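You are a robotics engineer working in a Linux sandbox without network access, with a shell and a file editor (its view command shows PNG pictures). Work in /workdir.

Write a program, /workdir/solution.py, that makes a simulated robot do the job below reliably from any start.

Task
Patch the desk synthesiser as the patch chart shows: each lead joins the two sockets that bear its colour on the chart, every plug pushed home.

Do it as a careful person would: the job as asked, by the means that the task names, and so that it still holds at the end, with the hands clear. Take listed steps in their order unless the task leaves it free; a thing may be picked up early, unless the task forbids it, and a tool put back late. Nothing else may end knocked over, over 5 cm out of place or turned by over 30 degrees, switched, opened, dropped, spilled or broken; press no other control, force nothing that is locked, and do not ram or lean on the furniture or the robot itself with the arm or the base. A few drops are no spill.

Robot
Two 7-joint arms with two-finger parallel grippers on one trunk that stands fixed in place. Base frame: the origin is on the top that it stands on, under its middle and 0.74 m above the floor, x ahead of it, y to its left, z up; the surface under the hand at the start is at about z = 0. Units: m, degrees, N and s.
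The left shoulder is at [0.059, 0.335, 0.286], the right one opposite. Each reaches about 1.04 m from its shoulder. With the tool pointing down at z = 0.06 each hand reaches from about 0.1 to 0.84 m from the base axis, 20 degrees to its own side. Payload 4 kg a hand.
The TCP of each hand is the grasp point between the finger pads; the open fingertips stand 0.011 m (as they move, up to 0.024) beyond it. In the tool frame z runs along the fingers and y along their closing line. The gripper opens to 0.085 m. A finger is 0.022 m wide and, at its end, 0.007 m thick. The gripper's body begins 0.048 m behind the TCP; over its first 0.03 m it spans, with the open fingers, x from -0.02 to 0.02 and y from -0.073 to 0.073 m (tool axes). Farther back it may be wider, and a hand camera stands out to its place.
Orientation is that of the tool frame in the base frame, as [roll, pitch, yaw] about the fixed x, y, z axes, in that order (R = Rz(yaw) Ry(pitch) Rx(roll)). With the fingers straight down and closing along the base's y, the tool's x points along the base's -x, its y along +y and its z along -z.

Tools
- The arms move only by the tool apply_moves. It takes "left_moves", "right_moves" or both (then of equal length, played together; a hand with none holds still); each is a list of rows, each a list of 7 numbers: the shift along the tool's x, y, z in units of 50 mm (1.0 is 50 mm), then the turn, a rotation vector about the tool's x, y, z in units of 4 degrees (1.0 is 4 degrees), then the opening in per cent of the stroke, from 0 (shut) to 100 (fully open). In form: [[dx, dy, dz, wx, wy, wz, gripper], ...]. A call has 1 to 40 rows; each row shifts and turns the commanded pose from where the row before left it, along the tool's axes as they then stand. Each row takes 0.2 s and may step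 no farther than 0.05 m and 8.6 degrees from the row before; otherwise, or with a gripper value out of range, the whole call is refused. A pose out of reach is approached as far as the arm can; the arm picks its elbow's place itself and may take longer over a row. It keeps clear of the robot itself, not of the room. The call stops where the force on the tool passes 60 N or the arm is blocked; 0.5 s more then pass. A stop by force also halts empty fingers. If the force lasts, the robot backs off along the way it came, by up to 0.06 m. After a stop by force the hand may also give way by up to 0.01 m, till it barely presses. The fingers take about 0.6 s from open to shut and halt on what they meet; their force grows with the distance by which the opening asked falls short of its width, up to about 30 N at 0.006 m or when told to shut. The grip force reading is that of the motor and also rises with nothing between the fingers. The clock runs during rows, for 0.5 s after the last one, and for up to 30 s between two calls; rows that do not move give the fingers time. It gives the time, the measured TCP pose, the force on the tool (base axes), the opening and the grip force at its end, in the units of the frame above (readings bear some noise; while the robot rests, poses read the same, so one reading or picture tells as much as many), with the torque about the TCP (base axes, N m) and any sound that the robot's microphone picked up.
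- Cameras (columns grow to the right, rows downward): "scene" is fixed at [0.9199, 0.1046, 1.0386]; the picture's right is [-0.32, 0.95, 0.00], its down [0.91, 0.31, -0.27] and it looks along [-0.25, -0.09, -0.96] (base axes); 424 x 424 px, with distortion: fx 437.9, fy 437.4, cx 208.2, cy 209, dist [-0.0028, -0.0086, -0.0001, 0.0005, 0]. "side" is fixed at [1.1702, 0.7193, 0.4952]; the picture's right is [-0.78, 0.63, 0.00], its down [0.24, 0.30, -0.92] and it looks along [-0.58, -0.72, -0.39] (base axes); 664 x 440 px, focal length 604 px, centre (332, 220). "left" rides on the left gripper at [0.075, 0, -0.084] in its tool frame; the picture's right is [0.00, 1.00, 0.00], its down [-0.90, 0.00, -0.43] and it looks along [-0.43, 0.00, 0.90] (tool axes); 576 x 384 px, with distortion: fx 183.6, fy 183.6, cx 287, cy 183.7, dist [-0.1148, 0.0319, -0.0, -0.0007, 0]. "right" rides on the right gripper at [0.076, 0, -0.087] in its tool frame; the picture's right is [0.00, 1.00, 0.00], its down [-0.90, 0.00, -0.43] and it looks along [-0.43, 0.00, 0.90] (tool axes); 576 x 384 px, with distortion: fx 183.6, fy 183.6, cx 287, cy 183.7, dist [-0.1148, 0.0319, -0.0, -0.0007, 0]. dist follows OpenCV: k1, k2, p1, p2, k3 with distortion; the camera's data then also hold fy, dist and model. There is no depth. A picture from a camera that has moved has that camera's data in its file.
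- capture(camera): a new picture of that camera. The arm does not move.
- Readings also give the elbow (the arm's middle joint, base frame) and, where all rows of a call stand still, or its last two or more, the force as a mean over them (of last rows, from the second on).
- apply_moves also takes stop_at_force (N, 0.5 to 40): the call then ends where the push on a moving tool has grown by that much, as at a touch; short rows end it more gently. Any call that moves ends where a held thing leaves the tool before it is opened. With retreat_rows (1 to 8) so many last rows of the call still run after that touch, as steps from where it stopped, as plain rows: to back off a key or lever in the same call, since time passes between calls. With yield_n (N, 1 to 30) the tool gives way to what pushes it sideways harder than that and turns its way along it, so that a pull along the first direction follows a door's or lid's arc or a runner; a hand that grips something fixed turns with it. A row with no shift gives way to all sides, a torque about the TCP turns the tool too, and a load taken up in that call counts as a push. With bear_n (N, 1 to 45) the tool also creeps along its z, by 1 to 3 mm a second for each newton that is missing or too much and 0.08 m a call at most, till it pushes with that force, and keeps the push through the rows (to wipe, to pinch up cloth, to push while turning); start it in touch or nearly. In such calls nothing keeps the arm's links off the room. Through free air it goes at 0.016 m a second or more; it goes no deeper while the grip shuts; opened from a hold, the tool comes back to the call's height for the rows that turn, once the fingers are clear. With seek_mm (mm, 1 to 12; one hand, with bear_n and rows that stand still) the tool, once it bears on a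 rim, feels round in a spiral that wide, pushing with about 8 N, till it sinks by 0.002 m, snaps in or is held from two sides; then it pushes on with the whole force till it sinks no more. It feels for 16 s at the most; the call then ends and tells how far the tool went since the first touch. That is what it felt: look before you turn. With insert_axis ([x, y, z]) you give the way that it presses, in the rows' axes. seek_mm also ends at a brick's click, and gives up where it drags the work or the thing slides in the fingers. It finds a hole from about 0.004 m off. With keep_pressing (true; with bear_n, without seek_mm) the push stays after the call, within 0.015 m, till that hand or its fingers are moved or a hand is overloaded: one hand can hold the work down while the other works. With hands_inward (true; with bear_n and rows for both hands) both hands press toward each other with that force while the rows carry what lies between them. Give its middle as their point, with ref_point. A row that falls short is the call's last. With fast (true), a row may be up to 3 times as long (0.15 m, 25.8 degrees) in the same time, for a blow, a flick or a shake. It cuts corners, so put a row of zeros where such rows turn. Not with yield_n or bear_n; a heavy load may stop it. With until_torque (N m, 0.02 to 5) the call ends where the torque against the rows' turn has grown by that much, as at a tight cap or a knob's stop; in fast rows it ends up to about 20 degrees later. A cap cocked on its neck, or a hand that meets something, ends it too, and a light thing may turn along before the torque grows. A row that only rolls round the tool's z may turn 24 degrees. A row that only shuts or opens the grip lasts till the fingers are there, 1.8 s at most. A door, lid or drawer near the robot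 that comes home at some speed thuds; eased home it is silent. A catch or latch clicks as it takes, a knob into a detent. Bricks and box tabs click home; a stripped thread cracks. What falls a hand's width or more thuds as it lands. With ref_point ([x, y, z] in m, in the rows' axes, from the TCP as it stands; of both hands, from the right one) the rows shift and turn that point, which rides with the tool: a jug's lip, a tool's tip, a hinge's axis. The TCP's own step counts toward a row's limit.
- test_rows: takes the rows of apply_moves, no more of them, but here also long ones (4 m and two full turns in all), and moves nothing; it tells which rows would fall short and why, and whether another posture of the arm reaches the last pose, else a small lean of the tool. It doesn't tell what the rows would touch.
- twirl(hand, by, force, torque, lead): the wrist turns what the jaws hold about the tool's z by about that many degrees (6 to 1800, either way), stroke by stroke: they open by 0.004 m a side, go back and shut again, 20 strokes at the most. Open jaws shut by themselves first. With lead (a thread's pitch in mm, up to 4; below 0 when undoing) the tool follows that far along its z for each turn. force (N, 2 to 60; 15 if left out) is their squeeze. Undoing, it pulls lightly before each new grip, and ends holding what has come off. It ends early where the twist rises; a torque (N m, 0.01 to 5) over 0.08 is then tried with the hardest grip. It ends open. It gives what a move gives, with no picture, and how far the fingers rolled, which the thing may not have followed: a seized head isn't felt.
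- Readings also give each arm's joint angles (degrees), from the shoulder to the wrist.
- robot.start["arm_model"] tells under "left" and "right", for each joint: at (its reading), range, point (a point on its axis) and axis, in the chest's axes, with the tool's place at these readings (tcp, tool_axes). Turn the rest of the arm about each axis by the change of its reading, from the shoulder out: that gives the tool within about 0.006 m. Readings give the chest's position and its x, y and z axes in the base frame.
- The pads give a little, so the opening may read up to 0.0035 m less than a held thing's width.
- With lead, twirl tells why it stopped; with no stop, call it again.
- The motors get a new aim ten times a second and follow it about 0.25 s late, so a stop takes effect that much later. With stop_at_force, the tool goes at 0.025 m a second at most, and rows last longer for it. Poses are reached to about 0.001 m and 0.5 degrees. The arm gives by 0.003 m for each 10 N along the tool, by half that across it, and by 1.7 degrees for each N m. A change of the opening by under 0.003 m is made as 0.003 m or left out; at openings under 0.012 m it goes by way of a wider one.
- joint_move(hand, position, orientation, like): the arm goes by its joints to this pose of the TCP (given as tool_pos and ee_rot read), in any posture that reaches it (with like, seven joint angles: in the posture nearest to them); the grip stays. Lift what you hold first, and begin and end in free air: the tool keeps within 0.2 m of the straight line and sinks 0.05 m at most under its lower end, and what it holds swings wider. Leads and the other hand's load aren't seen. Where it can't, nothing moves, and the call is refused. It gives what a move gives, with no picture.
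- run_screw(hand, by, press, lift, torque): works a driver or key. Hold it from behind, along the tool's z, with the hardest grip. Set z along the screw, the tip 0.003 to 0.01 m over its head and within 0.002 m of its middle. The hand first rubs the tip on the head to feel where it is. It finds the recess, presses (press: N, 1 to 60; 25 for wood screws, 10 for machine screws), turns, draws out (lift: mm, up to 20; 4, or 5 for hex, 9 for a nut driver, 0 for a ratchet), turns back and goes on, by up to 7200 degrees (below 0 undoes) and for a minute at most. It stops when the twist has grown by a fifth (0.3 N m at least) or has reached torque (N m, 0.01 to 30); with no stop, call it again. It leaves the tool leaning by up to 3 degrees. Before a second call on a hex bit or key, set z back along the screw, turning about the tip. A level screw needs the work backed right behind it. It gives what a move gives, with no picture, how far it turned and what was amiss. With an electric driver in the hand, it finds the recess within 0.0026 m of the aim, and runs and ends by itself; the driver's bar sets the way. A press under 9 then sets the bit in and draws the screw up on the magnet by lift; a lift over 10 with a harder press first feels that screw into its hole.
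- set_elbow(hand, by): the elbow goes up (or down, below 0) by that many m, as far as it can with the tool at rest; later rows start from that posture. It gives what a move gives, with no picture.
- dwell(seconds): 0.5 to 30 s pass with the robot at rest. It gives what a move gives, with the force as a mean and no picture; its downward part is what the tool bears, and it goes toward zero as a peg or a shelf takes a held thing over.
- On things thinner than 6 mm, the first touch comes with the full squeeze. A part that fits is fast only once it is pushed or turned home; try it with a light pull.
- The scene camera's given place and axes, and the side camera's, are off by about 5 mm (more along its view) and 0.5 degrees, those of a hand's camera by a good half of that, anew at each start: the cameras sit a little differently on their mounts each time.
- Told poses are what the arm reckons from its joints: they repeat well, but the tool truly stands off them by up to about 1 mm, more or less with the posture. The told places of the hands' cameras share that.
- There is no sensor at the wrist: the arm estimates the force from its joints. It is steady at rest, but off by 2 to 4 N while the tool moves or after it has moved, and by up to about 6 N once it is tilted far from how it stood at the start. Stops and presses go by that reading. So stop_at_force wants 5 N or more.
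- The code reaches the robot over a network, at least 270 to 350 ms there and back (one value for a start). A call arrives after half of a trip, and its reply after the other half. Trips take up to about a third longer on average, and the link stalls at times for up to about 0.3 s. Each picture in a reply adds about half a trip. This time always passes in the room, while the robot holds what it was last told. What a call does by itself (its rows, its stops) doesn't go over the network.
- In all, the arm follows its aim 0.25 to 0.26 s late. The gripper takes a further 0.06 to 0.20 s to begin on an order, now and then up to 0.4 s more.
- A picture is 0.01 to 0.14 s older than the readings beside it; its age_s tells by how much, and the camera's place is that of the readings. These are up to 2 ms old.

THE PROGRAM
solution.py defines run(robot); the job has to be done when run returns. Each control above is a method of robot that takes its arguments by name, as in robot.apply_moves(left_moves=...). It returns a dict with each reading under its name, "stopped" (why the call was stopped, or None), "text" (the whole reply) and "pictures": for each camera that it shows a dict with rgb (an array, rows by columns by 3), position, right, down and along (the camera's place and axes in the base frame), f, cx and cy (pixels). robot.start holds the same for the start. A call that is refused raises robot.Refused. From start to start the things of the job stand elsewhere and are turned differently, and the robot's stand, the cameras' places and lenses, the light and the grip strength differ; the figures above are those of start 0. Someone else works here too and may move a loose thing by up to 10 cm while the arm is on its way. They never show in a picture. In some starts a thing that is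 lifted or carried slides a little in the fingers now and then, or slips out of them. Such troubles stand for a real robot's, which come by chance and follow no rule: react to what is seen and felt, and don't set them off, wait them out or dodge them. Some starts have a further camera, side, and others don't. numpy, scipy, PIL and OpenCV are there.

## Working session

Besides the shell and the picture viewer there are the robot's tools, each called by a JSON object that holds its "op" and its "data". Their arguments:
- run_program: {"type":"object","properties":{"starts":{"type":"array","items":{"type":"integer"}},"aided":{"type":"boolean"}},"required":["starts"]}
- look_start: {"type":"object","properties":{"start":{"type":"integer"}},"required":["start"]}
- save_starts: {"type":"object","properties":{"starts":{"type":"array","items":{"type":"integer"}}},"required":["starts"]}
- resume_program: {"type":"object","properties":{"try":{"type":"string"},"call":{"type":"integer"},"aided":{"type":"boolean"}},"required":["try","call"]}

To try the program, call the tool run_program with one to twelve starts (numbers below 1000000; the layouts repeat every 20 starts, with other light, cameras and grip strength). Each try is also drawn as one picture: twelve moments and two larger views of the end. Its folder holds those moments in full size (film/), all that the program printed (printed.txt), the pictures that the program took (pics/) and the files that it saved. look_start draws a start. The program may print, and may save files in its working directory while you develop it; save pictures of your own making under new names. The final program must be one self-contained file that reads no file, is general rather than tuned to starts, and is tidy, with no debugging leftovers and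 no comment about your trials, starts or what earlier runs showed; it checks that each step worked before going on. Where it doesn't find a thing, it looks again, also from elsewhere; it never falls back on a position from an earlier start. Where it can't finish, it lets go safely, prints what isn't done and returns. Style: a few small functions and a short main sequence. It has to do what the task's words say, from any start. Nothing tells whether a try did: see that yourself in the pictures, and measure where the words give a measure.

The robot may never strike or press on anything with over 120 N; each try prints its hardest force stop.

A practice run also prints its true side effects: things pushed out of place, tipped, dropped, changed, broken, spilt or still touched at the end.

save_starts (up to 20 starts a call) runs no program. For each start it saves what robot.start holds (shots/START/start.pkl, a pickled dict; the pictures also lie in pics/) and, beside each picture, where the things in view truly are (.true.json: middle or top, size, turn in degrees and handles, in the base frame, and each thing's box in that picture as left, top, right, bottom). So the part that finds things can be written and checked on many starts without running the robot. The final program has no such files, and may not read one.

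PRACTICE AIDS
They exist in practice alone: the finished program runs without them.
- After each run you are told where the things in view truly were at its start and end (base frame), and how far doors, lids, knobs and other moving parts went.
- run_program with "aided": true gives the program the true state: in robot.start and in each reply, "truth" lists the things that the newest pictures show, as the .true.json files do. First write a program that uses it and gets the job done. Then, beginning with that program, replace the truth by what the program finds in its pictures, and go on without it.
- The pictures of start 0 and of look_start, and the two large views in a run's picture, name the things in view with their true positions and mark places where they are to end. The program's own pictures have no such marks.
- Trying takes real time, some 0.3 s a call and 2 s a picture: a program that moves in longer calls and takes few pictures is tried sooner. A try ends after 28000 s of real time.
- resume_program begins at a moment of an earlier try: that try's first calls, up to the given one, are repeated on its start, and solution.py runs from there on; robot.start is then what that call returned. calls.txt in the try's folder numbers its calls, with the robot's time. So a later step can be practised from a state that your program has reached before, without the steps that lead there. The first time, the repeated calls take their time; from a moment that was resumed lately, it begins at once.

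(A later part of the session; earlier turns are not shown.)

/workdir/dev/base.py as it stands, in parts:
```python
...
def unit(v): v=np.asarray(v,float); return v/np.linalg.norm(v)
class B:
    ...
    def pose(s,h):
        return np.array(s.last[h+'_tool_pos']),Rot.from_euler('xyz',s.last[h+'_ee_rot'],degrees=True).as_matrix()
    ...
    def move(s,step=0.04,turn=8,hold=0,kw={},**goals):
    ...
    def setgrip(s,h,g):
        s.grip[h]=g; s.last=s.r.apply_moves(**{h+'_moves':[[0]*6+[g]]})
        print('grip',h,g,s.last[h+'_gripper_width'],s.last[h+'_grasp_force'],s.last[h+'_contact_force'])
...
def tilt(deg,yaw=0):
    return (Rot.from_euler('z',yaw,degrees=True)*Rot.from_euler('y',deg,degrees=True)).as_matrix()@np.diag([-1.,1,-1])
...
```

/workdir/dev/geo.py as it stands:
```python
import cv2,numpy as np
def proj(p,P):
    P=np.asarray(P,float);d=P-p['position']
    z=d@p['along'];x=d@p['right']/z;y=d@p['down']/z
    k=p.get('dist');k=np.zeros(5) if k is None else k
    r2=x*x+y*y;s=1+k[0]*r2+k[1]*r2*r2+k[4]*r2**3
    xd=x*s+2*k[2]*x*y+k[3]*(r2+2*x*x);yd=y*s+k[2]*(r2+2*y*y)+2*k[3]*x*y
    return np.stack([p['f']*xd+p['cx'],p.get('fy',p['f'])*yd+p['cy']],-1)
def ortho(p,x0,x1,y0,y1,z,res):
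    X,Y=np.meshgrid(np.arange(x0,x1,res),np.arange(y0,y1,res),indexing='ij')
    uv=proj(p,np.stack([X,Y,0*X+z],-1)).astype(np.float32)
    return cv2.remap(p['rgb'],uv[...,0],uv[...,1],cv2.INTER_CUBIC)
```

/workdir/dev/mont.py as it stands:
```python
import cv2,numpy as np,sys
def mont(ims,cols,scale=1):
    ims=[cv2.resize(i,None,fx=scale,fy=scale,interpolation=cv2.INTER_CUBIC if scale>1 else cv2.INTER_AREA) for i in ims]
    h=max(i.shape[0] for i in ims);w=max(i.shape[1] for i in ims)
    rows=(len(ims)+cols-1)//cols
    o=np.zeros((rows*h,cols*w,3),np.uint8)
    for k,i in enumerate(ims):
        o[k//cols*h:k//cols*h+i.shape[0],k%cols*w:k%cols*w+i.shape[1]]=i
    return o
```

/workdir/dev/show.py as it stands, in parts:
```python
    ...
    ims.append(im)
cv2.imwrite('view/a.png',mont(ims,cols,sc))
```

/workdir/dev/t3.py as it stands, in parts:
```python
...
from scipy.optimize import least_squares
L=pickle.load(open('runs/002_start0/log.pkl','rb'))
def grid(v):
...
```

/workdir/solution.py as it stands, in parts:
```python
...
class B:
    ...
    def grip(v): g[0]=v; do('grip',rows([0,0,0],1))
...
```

```bash
cd /workdir; cat dev/base.py - > solution.py <<'E'
import io,contextlib
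def run(robot):
    b=B(robot); out=[]; t0=time.time()
    def th(n): return [t for t in b.last['truth'] if t['name']==n]
    with contextlib.redirect_stdout(io.StringIO()):
        b.move(left=([0.4,0.4,0.36],tilt(0)),right=([0.5,-0.3,0.25],tilt(0,-45)))
        b.last=dict(b.last,truth=robot.capture(camera='scene')['truth'])
        for col in ('blue',):
            for tries in range(3):
                c=np.array(th(col+' plug')[0]['centre']); K=np.array(th(col+' patch lead')[0]['corners'])
                a=c-K[np.argmin(np.linalg.norm(K-c,axis=1))];a[2]=0;a=unit(a)
                yaw=np.degrees(np.arctan2(-a[1],-a[0])); yaw=(yaw+160)%180-160
                R=tilt(0,yaw); b.grip['right']=35
                b.move(right=([c[0],c[1],0.08],R)); b.last=dict(b.last,truth=robot.capture(camera='scene')['truth'])
                if min(np.linalg.norm(np.array(t['centre'])-c) for t in th(col+' plug'))<0.002:break
                out.append('moved')
            b.move(right=([c[0],c[1],0.0255],R),step=0.015,hold=2);b.setgrip('right',0)
            def note(tag):
                p,R=b.pose('right');P=sorted([(np.linalg.norm(np.array(t['centre'])-p),t) for t in th(col+' plug')],key=lambda x:x[0])
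                out.append(f"{tag} {b.last['clock']} w{b.last['right_gripper_width']} {(R.T@(np.array(P[0][1]['centre'])-p)*1000).round()} {P[0][1]['tilt']} B {(np.array(P[-1][1]['centre'])*1000).round()} {P[-1][1]['tilt']} {[l for l in b.last['text'].split(chr(10)) if not l.startswith(('left','right','chest','clock'))]}")
            note('grip')
            b.move(right=([c[0],c[1],0.38],R),step=0.025);note('lift')
            for k in range(12):
                b.last=robot.dwell(seconds=0.9);note('rest')
            for k in range(8):
                b.move(right=([c[0],c[1]-0.1*(1-k%2),0.38+0.05*(k%3)],R),step=0.015);note('carry')
    open('out.txt','w').write('\n'.join(out)); print(round(t0),round(time.time()-t0))
E
```

```text
(no output)
```

{"op": "run_program", "data": {"starts": [2,3,4,5,7,9,10,11], "aided": true}}

```text
start 2: the program ran to its end; ended at 53 s after 27 calls; force stops 0; side effects: patch blue a is still touched; picture: runs/010_start2/film.png
truly, at the start (base frame, m): red patch lead middle [0.482, -0.243, 0.002]; red plug middle [0.49, -0.152, 0.005], turned -163.0 degrees; red plug middle [0.446, -0.159, 0.005], turned -170.0 degrees; yellow patch lead middle [0.679, 0.243, 0.002]; yellow plug middle [0.708, 0.156, 0.005], turned -167.0 degrees; yellow plug middle [0.664, 0.152, 0.005], turned -172.0 degrees; blue patch lead middle [0.568, -0.224, 0.002]; blue plug middle [0.581, -0.134, 0.005], turned 1.0 degrees; blue plug middle [0.537, -0.139, 0.005], turned -171.0 degrees; green patch lead middle [0.463, 0.377, 0.002]; green plug middle [0.479, 0.287, 0.005], turned 179.0 degrees; green plug middle [0.435, 0.29, 0.005], turned -101.0 degrees; orange patch lead middle [0.652, -0.243, 0.002]; orange plug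 middle [0.698, -0.164, 0.005], turned 167.0 degrees; orange plug middle [0.656, -0.152, 0.005], turned 165.0 degrees; purple patch lead middle [0.53, 0.379, 0.002]
truly, at the end (base frame, m): red patch lead middle [0.482, -0.243, 0.002]; red plug middle [0.49, -0.152, 0.005], turned -163.0 degrees; red plug middle [0.446, -0.159, 0.005], turned -170.0 degrees; yellow patch lead middle [0.679, 0.243, 0.002]; yellow plug middle [0.708, 0.156, 0.005], turned -167.0 degrees; yellow plug middle [0.664, 0.152, 0.005], turned -172.0 degrees; blue patch lead middle [0.598, -0.213, 0.305]; blue plug middle [0.581, -0.134, 0.409], turned -8.0 degrees; blue plug middle [0.578, -0.236, 0.158], turned 74.0 degrees; green patch lead middle [0.463, 0.377, 0.002]; green plug middle [0.479, 0.287, 0.005], turned 179.0 degrees; green plug middle [0.435, 0.29, 0.005], turned -101.0 degrees; orange patch lead middle [0.652, -0.243, 0.002]; orange plug middle [0.698, -0.164, 0.005], turned 167.0 degrees; orange plug middle [0.656, -0.152, 0.005], turned 165.0 degrees; purple patch lead middle [0.53, 0.379, 0.002]
1798587264 63

start 3: the program ran to its end; ended at 55 s after 27 calls; force stops 0; side effects: patch blue a is still touched; picture: runs/010_start3/film.png
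truly, at the start (base frame, m): red patch lead middle [0.488, -0.327, 0.002]; red plug middle [0.491, -0.236, 0.005], turned -160.0 degrees; red plug middle [0.448, -0.245, 0.005], turned -167.0 degrees; yellow patch lead middle [0.637, 0.313, 0.002]; yellow plug middle [0.675, 0.23, 0.005], turned -161.0 degrees; yellow plug middle [0.632, 0.222, 0.005], turned -166.0 degrees; blue patch lead middle [0.588, -0.272, 0.002]; blue plug middle [0.578, -0.182, 0.005], turned 15.0 degrees; blue plug middle [0.537, -0.197, 0.005], turned -156.0 degrees; green patch lead middle [0.46, 0.298, 0.002]; green plug middle [0.461, 0.207, 0.005], turned 169.0 degrees; green plug middle [0.418, 0.216, 0.005], turned -97.0 degrees; orange patch lead middle [0.672, -0.316, 0.002]; orange plug middle [0.68, -0.225, 0.005], turned -168.0 degrees; orange plug middle [0.637, -0.232, 0.005], turned -170.0 degrees; purple patch lead middle [0.556, 0.35, 0.002]
truly, at the end (base frame, m): red patch lead middle [0.488, -0.327, 0.002]; red plug middle [0.491, -0.236, 0.005], turned -160.0 degrees; red plug middle [0.448, -0.245, 0.005], turned -167.0 degrees; yellow patch lead middle [0.637, 0.313, 0.002]; yellow plug middle [0.675, 0.23, 0.005], turned -161.0 degrees; yellow plug middle [0.632, 0.222, 0.005], turned -166.0 degrees; blue patch lead middle [0.61, -0.254, 0.305]; blue plug middle [0.578, -0.181, 0.409], turned -171.0 degrees; green patch lead middle [0.46, 0.298, 0.002]; green plug middle [0.461, 0.207, 0.005], turned 169.0 degrees; green plug middle [0.418, 0.216, 0.005], turned -97.0 degrees; orange patch lead middle [0.672, -0.316, 0.002]; orange plug middle [0.68, -0.225, 0.005], turned -168.0 degrees; orange plug middle [0.637, -0.232, 0.005], turned -170.0 degrees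; purple patch lead middle [0.556, 0.35, 0.002]; purple plug middle [0.573, 0.261, 0.005], turned -179.0 degrees
1798587243 67

start 4: the program ran to its end; ended at 54 s after 27 calls; force stops 0; side effects: patch blue a is still touched; picture: runs/010_start4/film.png
truly, at the start (base frame, m): red patch lead middle [0.455, -0.296, 0.002]; red plug middle [0.484, -0.209, 0.005], turned -176.0 degrees; red plug middle [0.44, -0.206, 0.005], turned 177.0 degrees; yellow patch lead middle [0.634, 0.328, 0.002]; yellow plug middle [0.677, 0.247, 0.005], turned -158.0 degrees; yellow plug middle [0.634, 0.237, 0.005], turned -162.0 degrees; blue patch lead middle [0.525, -0.314, 0.002]; blue plug middle [0.577, -0.24, 0.005], turned -26.0 degrees; blue plug middle [0.536, -0.224, 0.005], turned 163.0 degrees; green patch lead middle [0.418, 0.296, 0.002]; green plug middle [0.459, 0.214, 0.005], turned -165.0 degrees; green plug middle [0.416, 0.204, 0.005], turned -71.0 degrees; orange patch lead middle [0.717, -0.281, 0.002]; orange plug middle [0.687, -0.195, 0.005], turned 17.0 degrees; orange plug middle [0.65, -0.219, 0.005], turned -146.0 degrees; purple patch lead middle [0.521, 0.331, 0.002]
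truly, at the end (base frame, m): red patch lead middle [0.455, -0.296, 0.002]; red plug middle [0.484, -0.209, 0.005], turned -176.0 degrees; red plug middle [0.44, -0.206, 0.005], turned 177.0 degrees; yellow patch lead middle [0.634, 0.328, 0.002]; yellow plug middle [0.677, 0.247, 0.005], turned -158.0 degrees; yellow plug middle [0.634, 0.237, 0.005], turned -162.0 degrees; blue patch lead middle [0.561, -0.317, 0.305]; blue plug middle [0.578, -0.239, 0.409], turned -27.0 degrees; blue plug middle [0.54, -0.331, 0.156], turned 47.0 degrees; green patch lead middle [0.418, 0.296, 0.002]; green plug middle [0.459, 0.214, 0.005], turned -165.0 degrees; green plug middle [0.416, 0.204, 0.005], turned -71.0 degrees; orange patch lead middle [0.717, -0.281, 0.002]; orange plug middle [0.687, -0.195, 0.005], turned 17.0 degrees; orange plug middle [0.65, -0.219, 0.005], turned -146.0 degrees; purple patch lead middle [0.521, 0.331, 0.002]
1798587262 65

start 5: the program ran to its end; ended at 52 s after 27 calls; force stops 0; side effects: patch blue a is still touched; picture: runs/010_start5/film.png
truly, at the start (base frame, m): red patch lead middle [0.465, -0.176, 0.002]; red plug middle [0.48, -0.086, 0.005], turned -167.0 degrees; red plug middle [0.436, -0.089, 0.005], turned -174.0 degrees; yellow patch lead middle [0.62, 0.422, 0.002]; yellow plug middle [0.644, 0.334, 0.005], turned -171.0 degrees; yellow plug middle [0.6, 0.333, 0.005], turned -175.0 degrees; blue patch lead middle [0.587, -0.216, 0.002]; blue plug middle [0.58, -0.125, 0.005], turned 13.0 degrees; blue plug middle [0.538, -0.139, 0.005], turned -158.0 degrees; green patch lead middle [0.368, 0.365, 0.002]; green plug middle [0.373, 0.274, 0.005], turned 172.0 degrees; green plug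 middle [0.33, 0.282, 0.005], turned -94.0 degrees; orange patch lead middle [0.669, -0.215, 0.002]; orange plug middle [0.676, -0.124, 0.005], turned -167.0 degrees; orange plug middle [0.633, -0.131, 0.005], turned -169.0 degrees; purple patch lead middle [0.552, 0.418, 0.002]
truly, at the end (base frame, m): red patch lead middle [0.465, -0.176, 0.002]; red plug middle [0.48, -0.086, 0.005], turned -167.0 degrees; red plug middle [0.436, -0.089, 0.005], turned -174.0 degrees; yellow patch lead middle [0.62, 0.422, 0.002]; yellow plug middle [0.644, 0.334, 0.005], turned -171.0 degrees; yellow plug middle [0.6, 0.333, 0.005], turned -175.0 degrees; blue patch lead middle [0.609, -0.2, 0.304]; blue plug middle [0.58, -0.125, 0.408], turned -14.0 degrees; blue plug middle [0.589, -0.226, 0.158], turned 83.0 degrees; green patch lead middle [0.368, 0.365, 0.002]; green plug middle [0.373, 0.274, 0.005], turned 172.0 degrees; green plug middle [0.33, 0.282, 0.005], turned -94.0 degrees; orange patch lead middle [0.669, -0.215, 0.002]; orange plug middle [0.676, -0.124, 0.005], turned -167.0 degrees; orange plug middle [0.633, -0.131, 0.005], turned -169.0 degrees; purple patch lead middle [0.552, 0.418, 0.002]
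1798587245 66

start 7: the program ran to its end; ended at 57 s after 27 calls; force stops 0; side effects: patch blue a is still touched; picture: runs/010_start7/film.png
truly, at the start (base frame, m): red patch lead middle [0.302, -0.282, 0.002]; red plug middle [0.356, -0.208, 0.005], turned 166.0 degrees; red plug middle [0.315, -0.192, 0.005], turned 159.0 degrees; yellow patch lead middle [0.578, 0.345, 0.002]; yellow plug middle [0.611, 0.26, 0.005], turned -164.0 degrees; yellow plug middle [0.568, 0.254, 0.005], turned -168.0 degrees; blue patch lead middle [0.463, -0.286, 0.002]; blue plug middle [0.481, -0.197, 0.005], turned -3.0 degrees; blue plug middle [0.437, -0.199, 0.005], turned -174.0 degrees; green patch lead middle [0.399, 0.324, 0.002]; green plug middle [0.421, 0.235, 0.005], turned -178.0 degrees; green plug middle [0.377, 0.235, 0.005], turned -98.0 degrees; orange patch lead middle [0.528, -0.325, 0.002]; orange plug middle [0.577, -0.248, 0.005], turned 165.0 degrees; orange plug middle [0.535, -0.235, 0.005], turned 163.0 degrees; purple patch lead middle [0.466, 0.322, 0.002]
truly, at the end (base frame, m): red patch lead middle [0.302, -0.282, 0.002]; red plug middle [0.356, -0.208, 0.005], turned 166.0 degrees; red plug middle [0.315, -0.192, 0.005], turned 159.0 degrees; yellow patch lead middle [0.578, 0.345, 0.002]; yellow plug middle [0.611, 0.26, 0.005], turned -164.0 degrees; yellow plug middle [0.568, 0.254, 0.005], turned -168.0 degrees; blue patch lead middle [0.496, -0.275, 0.304]; blue plug middle [0.481, -0.196, 0.408], turned -171.0 degrees; blue plug middle [0.475, -0.298, 0.157], turned 73.0 degrees; green patch lead middle [0.399, 0.324, 0.002]; green plug middle [0.421, 0.235, 0.005], turned -178.0 degrees; green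 plug middle [0.377, 0.235, 0.005], turned -98.0 degrees; orange patch lead middle [0.528, -0.325, 0.002]; orange plug middle [0.577, -0.248, 0.005], turned 165.0 degrees; orange plug middle [0.535, -0.235, 0.005], turned 163.0 degrees; purple patch lead middle [0.466, 0.322, 0.002]
1798587245 71

start 9: the program ran to its end; ended at 57 s after 27 calls; force stops 0; side effects: patch blue a is still touched; picture: runs/010_start9/film.png
truly, at the start (base frame, m): red patch lead middle [0.427, -0.284, 0.002]; red plug middle [0.439, -0.193, 0.005], turned -165.0 degrees; red plug middle [0.395, -0.198, 0.005], turned -172.0 degrees; yellow patch lead middle [0.601, 0.338, 0.002]; yellow plug middle [0.6, 0.246, 0.005], turned 174.0 degrees; yellow plug middle [0.558, 0.257, 0.005], turned 169.0 degrees; blue patch lead middle [0.501, -0.319, 0.002]; blue plug middle [0.519, -0.229, 0.005], turned -3.0 degrees; blue plug middle [0.476, -0.231, 0.005], turned -174.0 degrees; green patch lead middle [0.417, 0.322, 0.002]; green plug middle [0.406, 0.231, 0.005], turned 162.0 degrees; green plug middle [0.365, 0.247, 0.005], turned -104.0 degrees; orange patch lead middle [0.601, -0.293, 0.002]; orange plug middle [0.638, -0.209, 0.005], turned 174.0 degrees; orange plug middle [0.595, -0.202, 0.005], turned 172.0 degrees; purple patch lead middle [0.524, 0.313, 0.002]
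truly, at the end (base frame, m): red patch lead middle [0.427, -0.284, 0.002]; red plug middle [0.439, -0.193, 0.005], turned -165.0 degrees; red plug middle [0.395, -0.198, 0.005], turned -172.0 degrees; yellow patch lead middle [0.601, 0.338, 0.002]; yellow plug middle [0.6, 0.246, 0.005], turned 174.0 degrees; yellow plug middle [0.558, 0.257, 0.005], turned 169.0 degrees; blue patch lead middle [0.53, -0.308, 0.305]; blue plug middle [0.519, -0.228, 0.409], turned 34.0 degrees; blue plug middle [0.509, -0.33, 0.158], turned 70.0 degrees; green patch lead middle [0.417, 0.322, 0.002]; green plug middle [0.406, 0.231, 0.005], turned 162.0 degrees; green plug middle [0.365, 0.247, 0.005], turned -104.0 degrees; orange patch lead middle [0.601, -0.293, 0.002]; orange plug middle [0.638, -0.209, 0.005], turned 174.0 degrees; orange plug middle [0.595, -0.202, 0.005], turned 172.0 degrees; purple patch lead middle [0.524, 0.313, 0.002]
1798587242 70

start 10: the program ran to its end; ended at 52 s after 27 calls; force stops 0; side effects: patch blue a is still touched; picture: runs/010_start10/film.png
truly, at the start (base frame, m): red patch lead middle [0.456, -0.239, 0.002]; red plug middle [0.424, -0.154, 0.005], turned -137.0 degrees; red plug middle [0.387, -0.179, 0.005], turned -144.0 degrees; yellow patch lead middle [0.663, 0.385, 0.002]; yellow plug middle [0.66, 0.293, 0.005], turned 173.0 degrees; yellow plug middle [0.617, 0.305, 0.005], turned 168.0 degrees; blue patch lead middle [0.569, -0.231, 0.002]; blue plug middle [0.59, -0.142, 0.005], turned -5.0 degrees; blue plug middle [0.546, -0.143, 0.005], turned -176.0 degrees; green patch lead middle [0.479, 0.363, 0.002]; green plug middle [0.495, 0.273, 0.005], turned 179.0 degrees; green plug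 middle [0.451, 0.276, 0.005], turned -87.0 degrees; orange patch lead middle [0.684, -0.221, 0.002]; orange plug middle [0.714, -0.134, 0.005], turned 179.0 degrees; orange plug middle [0.67, -0.131, 0.005], turned 177.0 degrees; purple patch lead middle [0.555, 0.396, 0.002]
truly, at the end (base frame, m): red patch lead middle [0.456, -0.239, 0.002]; red plug middle [0.424, -0.154, 0.005], turned -137.0 degrees; red plug middle [0.387, -0.179, 0.005], turned -144.0 degrees; yellow patch lead middle [0.663, 0.385, 0.002]; yellow plug middle [0.66, 0.293, 0.005], turned 173.0 degrees; yellow plug middle [0.617, 0.305, 0.005], turned 168.0 degrees; blue patch lead middle [0.599, -0.222, 0.304]; blue plug middle [0.592, -0.142, 0.408], turned -178.0 degrees; blue plug middle [0.578, -0.244, 0.156], turned 70.0 degrees; green patch lead middle [0.479, 0.363, 0.002]; green plug middle [0.495, 0.273, 0.005], turned 179.0 degrees; green plug middle [0.451, 0.276, 0.005], turned -87.0 degrees; orange patch lead middle [0.684, -0.221, 0.002]; orange plug middle [0.714, -0.134, 0.005], turned 179.0 degrees; orange plug middle [0.67, -0.131, 0.005], turned 177.0 degrees; purple patch lead middle [0.555, 0.396, 0.002]
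1798587264 60

start 11: the program ran to its end; ended at 53 s after 27 calls; force stops 0; side effects: patch blue a is still touched; picture: runs/010_start11/film.png
truly, at the start (base frame, m): red patch lead middle [0.436, -0.308, 0.002]; red plug middle [0.438, -0.216, 0.005], turned -159.0 degrees; red plug middle [0.395, -0.226, 0.005], turned -166.0 degrees; yellow patch lead middle [0.562, 0.345, 0.002]; yellow plug middle [0.603, 0.263, 0.005], turned -160.0 degrees; yellow plug middle [0.56, 0.253, 0.005], turned -164.0 degrees; blue patch lead middle [0.517, -0.302, 0.002]; blue plug middle [0.518, -0.21, 0.005], turned 12.0 degrees; blue plug middle [0.476, -0.222, 0.005], turned -153.0 degrees; green patch lead middle [0.369, 0.335, 0.002]; green plug middle [0.387, 0.246, 0.005], turned -180.0 degrees; green plug middle [0.343, 0.248, 0.005], turned -86.0 degrees; orange patch lead middle [0.58, -0.324, 0.002]; orange plug middle [0.595, -0.235, 0.005], turned -1.0 degrees; orange plug middle [0.551, -0.237, 0.005], turned -172.0 degrees; purple patch lead middle [0.493, 0.313, 0.002]
truly, at the end (base frame, m): red patch lead middle [0.436, -0.308, 0.002]; red plug middle [0.438, -0.216, 0.005], turned -159.0 degrees; red plug middle [0.395, -0.226, 0.005], turned -166.0 degrees; yellow patch lead middle [0.562, 0.345, 0.002]; yellow plug middle [0.603, 0.263, 0.005], turned -160.0 degrees; yellow plug middle [0.56, 0.253, 0.005], turned -164.0 degrees; blue patch lead middle [0.545, -0.284, 0.305]; blue plug middle [0.518, -0.209, 0.409], turned -165.0 degrees; blue plug middle [0.526, -0.311, 0.158], turned 85.0 degrees; green patch lead middle [0.369, 0.335, 0.002]; green plug middle [0.387, 0.246, 0.005], turned -180.0 degrees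; green plug middle [0.343, 0.248, 0.005], turned -86.0 degrees; orange patch lead middle [0.58, -0.324, 0.002]; orange plug middle [0.595, -0.235, 0.005], turned -1.0 degrees; orange plug middle [0.551, -0.237, 0.005], turned -172.0 degrees; purple patch lead middle [0.493, 0.313, 0.002]
1798587264 66
```

```bash
cd /workdir; for d in $(ls -d runs/* | tail -8); do echo $d $(cat $d/printed.txt); python3 - $d <<'E'
import sys,re
L=open(sys.argv[1]+'/out.txt').read().split('\n');last=None
for l in L:
    k=l.split(' B ')[0].split(' ',2)[-1]
    n=[int(x) for x in re.findall(r'(-?\d+)\.[ \]]',k)]+[int(k.split()[-1])] if l!='moved' else None
    if n is None or last is None or max(abs(a-b) for a,b in zip(n,last))>1 or 'heard' in l: print('  ',l); last=n
E
done; cat $(ls -d runs/* | tail -1)/out.txt | cut -d' ' -f1,2,8- | head -16
```

```text
runs/010_start10 1798587264 60
   grip 9.2 w0.0097 [-0.  0. 21.] 90 B [ 546. -143.    5.] 90 []
runs/010_start11 1798587264 66
   grip 9.1 w0.0097 [ 0.  1. 21.] 90 B [ 476. -222.    5.] 90 []
runs/010_start2 1798587264 63
   grip 9.1 w0.0096 [-0.  0. 21.] 90 B [ 537. -139.    5.] 90 []
runs/010_start3 1798587243 67
   grip 10.4 w0.0096 [-0.  0. 21.] 90 B [ 537. -197.    5.] 90 []
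runs/010_start4 1798587262 65
   grip 10.8 w0.0095 [ 0.  1. 21.] 90 B [ 536. -224.    5.] 90 []
runs/010_start5 1798587245 66
   grip 8.9 w0.0095 [-1.  1. 21.] 90 B [ 538. -139.    5.] 90 []
runs/010_start7 1798587245 71
   grip 10.6 w0.0097 [-1.  0. 21.] 90 B [ 437. -199.    5.] 90 []
runs/010_start9 1798587242 70
   grip 11.3 w0.0096 [ 0. -0. 20.] 90 B [ 476. -231.    5.] 90 []
grip 11.3 90 B [ 476. -231.    5.] 90 []
lift 15.3 21.] 90 B [ 485. -262.  117.] 21 []
rest 17.1 21.] 90 B [ 502. -299.  108.] 9 []
rest 18.8 21.] 90 B [ 505. -304.  107.] 8 []
rest 20.6 21.] 90 B [ 505. -304.  107.] 8 []
rest 22.3 21.] 90 B [ 505. -304.  107.] 8 []
rest 24.1 21.] 90 B [ 505. -304.  107.] 8 []
rest 25.8 21.] 90 B [ 505. -304.  107.] 8 []
rest 27.6 21.] 90 B [ 505. -304.  107.] 8 []
rest 29.4 21.] 90 B [ 505. -304.  107.] 8 []
rest 31.1 21.] 90 B [ 505. -304.  107.] 8 []
rest 32.9 21.] 90 B [ 505. -304.  107.] 8 []
rest 34.6 21.] 90 B [ 505. -304.  107.] 8 []
rest 36.4 21.] 90 B [ 505. -304.  107.] 8 []
carry 38.7 21.] 90 B [ 507. -360.  109.] 17 []
carry 41.1 91 B [ 510. -335.  160.] 7 []
```

```bash
cd /workdir; cat > dev/t4.py <<'E'
import sys;sys.path.insert(0,'dev')
from mont import *
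from geo import *
from base import *
from scipy.optimize import least_squares
L=pickle.load(open('runs/002_start0/log.pkl','rb'))
p=L[1]
pts={(0,1):(1094,468),(2,0):(1290,451),(1,1):(1170,496),(3,0):(1385,481),(2,1):(1255,527),(4,0):(1492,515),(0,2):(1065,534),(1,2):(1138,567),(2,2):(1221,601),(3,1):(1349,560),(3,2):(1314,639),(4,1):(1454,598),(0,0):(1123,400),(1,0):(1202,424),(4,2):(1416,681)}
kn={1:(1229,362),2:(1319,386),3:(1416,412),4:(1525,442)}
def W(v,a,s):
    R=Rot.from_euler('z',v[2]).as_matrix(); a=np.asarray(a,float);s=np.asarray(s,float)
    return np.stack([-s*np.cos(v[3]),a+0*s,s*np.sin(v[3])],-1)@R.T+[v[0],v[1],0.001]
def res(v):
    r=[proj(p,W(v,(c-2)*v[4],v[6]+(2-k)*v[5]))-(np.array(uv)+.5)/2.5+.5 for (c,k),uv in pts.items()]
    r+=[proj(p,W(v,(c-2)*v[4],v[7]))-(np.array(uv)+.5)/2.5+.5 for c,uv in kn.items()]
    r+=[proj(p,W(v,sg*v[8],0))-(np.array(uv)+.5)/2.5+.5 for sg,uv in((-1,(993,574)),(1,(1464,787)))]
    return np.concatenate(r)
s=least_squares(res,[0.34,0.13,0,1.0,0.07,0.05,0.05,0.2,0.2]);v=s.x;print(v.round(4),np.degrees(v[3]),np.abs(s.fun).max())
A,S=np.meshgrid(np.arange(-0.24,0.24,0.0008),np.arange(0.34,-0.02,-0.0008))
ims=[]
for q in (L[1],L[0]):
    uv=proj(q,W(v,A,S)).astype(np.float32); im=cv2.remap(q['rgb'],uv[...,0],uv[...,1],cv2.INTER_CUBIC)[...,::-1].copy()
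    for k in range(0,341,20): cv2.putText(im,str(k),(0,int((340-k)/.8)+3),0,0.35,(0,0,255))
    ims.append(im)
q=dict(L[2]);d=np.array([-0.0013,0.0012,-0.0041,-0.0053,-0.0019,0.005]);R=np.stack([q['right'],q['down'],q['along']],1);q['position']=q['position']+R@d[:3];q['right'],q['down'],q['along']=(R@Rot.from_rotvec(d[3:]).as_matrix()).T
V,U=np.meshgrid(np.arange(-0.18,0.18,0.0006),np.arange(-0.15,0.12,0.0006))
uv=proj(q,np.stack([U,V,0*U],-1)@Rot.from_euler('z',-0.0365).as_matrix().T+[0.5913,0.0583,0.0515]).astype(np.float32)
im=cv2.remap(q['rgb'],uv[...,0],uv[...,1],cv2.INTER_CUBIC)[...,::-1].copy()
for k in range(-140,120,10): cv2.putText(im,str(k),(0,int((k+150)/.6)+3),0,0.35,(0,0,255));cv2.line(im,(30,int((k+150)/.6)),(70,int((k+150)/.6)),(0,0,255))
for k in range(-160,180,20): cv2.putText(im,str(k),(int((k+180)/.6)-10,10),0,0.35,(0,0,255));cv2.line(im,(int((k+180)/.6),12),(int((k+180)/.6),60),(0,0,255))
cv2.imwrite('view/a.png',mont(ims+[im],3))
E
python3 dev/t4.py
```

```text
[ 0.3601  0.129  -0.0197  1.0518  0.0778  0.0581  0.0497  0.2162  0.2101] 60.26353718074124 0.8471296142097344
```

View /workdir/view/a.png

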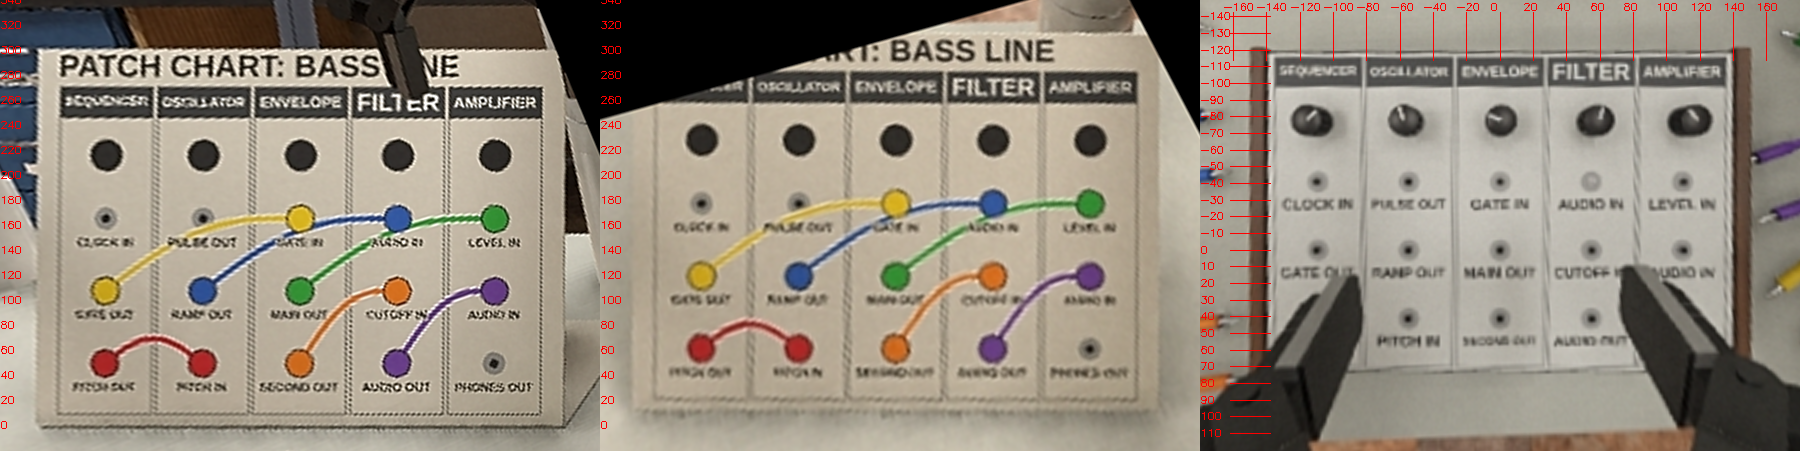

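```bash
cd /workdir; ls; ls dev runs shots; cat dev/base.py; cat dev/kin.py; cat dev/geo.py
```

```text
dev
pics
runs
shots
solution.py
start0
view
dev:
base.py
geo.py
ins.py
kin.py
meas.py
mont.py
show.py
t1.py
t2.py
t3.py
t4.py

runs:
002_start0
003_start0
004_start0
005_start0
006_start0
007_start0
008_start0
009_start0
010_start10
010_start11
010_start2
010_start3
010_start4
010_start5
010_start7
010_start9

shots:
0
1
10
11
12
13
14
15
16
17
18
19
2
3
4
5
6
7
8
9
import numpy as np, cv2, pickle, time
from scipy.spatial.transform import Rotation as Rot
UP=np.array([0,0,1.])
def unit(v): v=np.asarray(v,float); return v/np.linalg.norm(v)
class B:
    def __init__(s,robot):
        s.r=robot; s.last=robot.start; s.grip={h:100 if robot.start[h+'_gripper_width']>0.012 else 0 for h in('left','right')}; s.n=0; s.log=[]
    def pose(s,h):
        return np.array(s.last[h+'_tool_pos']),Rot.from_euler('xyz',s.last[h+'_ee_rot'],degrees=True).as_matrix()
    def rows(s,h,p,R,n):
        p0,R0=s.pose(h); w=Rot.from_matrix(R0.T@R).as_rotvec()/n; out=[]
        for k in range(n):
            Rk=R0@Rot.from_rotvec(w*k).as_matrix()
            out.append([*(Rk.T@(p-p0)/n/0.05),*(np.degrees(w)/4),s.grip[h]])
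        return [[float(x) for x in r] for r in out]
    def move(s,step=0.04,turn=8,hold=0,kw={},**goals):
        n=1
        for h,(p,R) in goals.items():
            p0,R0=s.pose(h)
            n=max(n,int(np.ceil(np.linalg.norm(p-p0)/step)),int(np.ceil(np.degrees(Rot.from_matrix(R0.T@R).magnitude())/turn)))
        a={h+'_moves':s.rows(h,np.array(p,float),R,n)+[[0]*6+[s.grip[h]]]*hold for h,(p,R) in goals.items()}
        t=time.time(); s.last=s.r.apply_moves(**a,**kw)
        for h,(p,R) in goals.items():
            p0,R0=s.pose(h)
            print('move',h,n,'err',np.round((p0-p)*1000,1),round(np.degrees(Rot.from_matrix(R0.T@R).magnitude()),2),'F',s.last[h+'_contact_force'],'w',s.last[h+'_gripper_width'],'q',s.last[h+'_joint angles'],s.last['stopped'],'clock',s.last['clock'],'real',round(time.time()-t,1),list(s.last.get('pictures',{})))
    def setgrip(s,h,g):
        s.grip[h]=g; s.last=s.r.apply_moves(**{h+'_moves':[[0]*6+[g]]})
        print('grip',h,g,s.last[h+'_gripper_width'],s.last[h+'_grasp_force'],s.last[h+'_contact_force'])
    def cap(s,c,tag=''):
        t=time.time(); r=s.r.capture(camera=c); p=dict(r['pictures'][c]); 
        p['state']={k:v for k,v in s.last.items() if k not in('pictures','text')}; p['truth']=r.get('truth'); p['cam']=c;p['tag']=tag
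        s.log.append(p); print('cap',len(s.log)-1,c,tag,round(time.time()-t,1),list(r.keys()) if len(s.log)==1 else ''); pickle.dump(s.log,open('log.pkl','wb')); return p
def frame(z,x):
    z=unit(z); x=unit(np.asarray(x,float)-z*np.dot(x,z)); return np.stack([x,np.cross(z,x),z],1)
def tilt(deg,yaw=0):
    return (Rot.from_euler('z',yaw,degrees=True)*Rot.from_euler('y',deg,degrees=True)).as_matrix()@np.diag([-1.,1,-1])
def plugs(b,col):
    return [(t['centre'],t['tilt'],t['yaw']) for t in b.last['truth'] if t['name']==col+' plug']
def ins_frame(az,al):
    h=np.array([np.cos(np.radians(az)),np.sin(np.radians(az)),0]); al=np.radians(al)
    return frame(-np.cos(al)*UP-np.sin(al)*h,h)
import numpy as np
from scipy.spatial.transform import Rotation as Rot
def rotv(a,t):
    K=np.array([[0,-a[2],a[1]],[a[2],0,-a[0]],[-a[1],a[0],0]]); return np.eye(3)+np.sin(t)*K+(1-np.cos(t))*K@K
class Kin:
    def __init__(s,start,h):
        m=start['arm_model'][h]; c=np.array(start['chest position'])
        s.q0=np.radians(m['at']); s.lim=np.radians(m['range']); s.P=np.array(m['point'])+c
        s.A=np.array(m['axis']); s.A/=np.linalg.norm(s.A,axis=1)[:,None]; s.tcp=np.array(m['tcp'])+c; s.R=Rot.from_matrix(np.array(m['tool_axes']).T).as_matrix()
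    def fk(s,q):
        R=np.eye(3);t=np.zeros(3);P=[];A=[]
        for i in range(7):
            P.append(R@s.P[i]+t);A.append(R@s.A[i])
            Q=rotv(s.A[i],q[i]-s.q0[i]); t=t+R@(s.P[i]-Q@s.P[i]); R=R@Q
        return R@s.tcp+t,R@s.R,np.array(P),np.array(A)
    def ik(s,p,R,q,q3=None):
        q=np.array(q,float)
        if q3 is not None:q[2]=q3
        for it in range(80):
            p0,R0,P,A=s.fk(q)
            e=np.r_[p-p0,0.3*Rot.from_matrix(R@R0.T).as_rotvec()]
            if np.linalg.norm(e)<2e-4:return q,True
            J=np.vstack([np.cross(A,p0-P).T,0.3*A.T])
            if q3 is not None:J[:,2]=0
            d=J.T@np.linalg.solve(J@J.T+1e-3*np.eye(6),e); q+=d*min(1,0.4/np.abs(d).max())
        return q,False
import cv2,numpy as np
def proj(p,P):
    P=np.asarray(P,float);d=P-p['position']
    z=d@p['along'];x=d@p['right']/z;y=d@p['down']/z
    k=p.get('dist');k=np.zeros(5) if k is None else k
    r2=x*x+y*y;s=1+k[0]*r2+k[1]*r2*r2+k[4]*r2**3
    xd=x*s+2*k[2]*x*y+k[3]*(r2+2*x*x);yd=y*s+k[2]*(r2+2*y*y)+2*k[3]*x*y
    return np.stack([p['f']*xd+p['cx'],p.get('fy',p['f'])*yd+p['cy']],-1)
def ortho(p,x0,x1,y0,y1,z,res):
    X,Y=np.meshgrid(np.arange(x0,x1,res),np.arange(y0,y1,res),indexing='ij')
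    uv=proj(p,np.stack([X,Y,0*X+z],-1)).astype(np.float32)
    return cv2.remap(p['rgb'],uv[...,0],uv[...,1],cv2.INTER_CUBIC)
```

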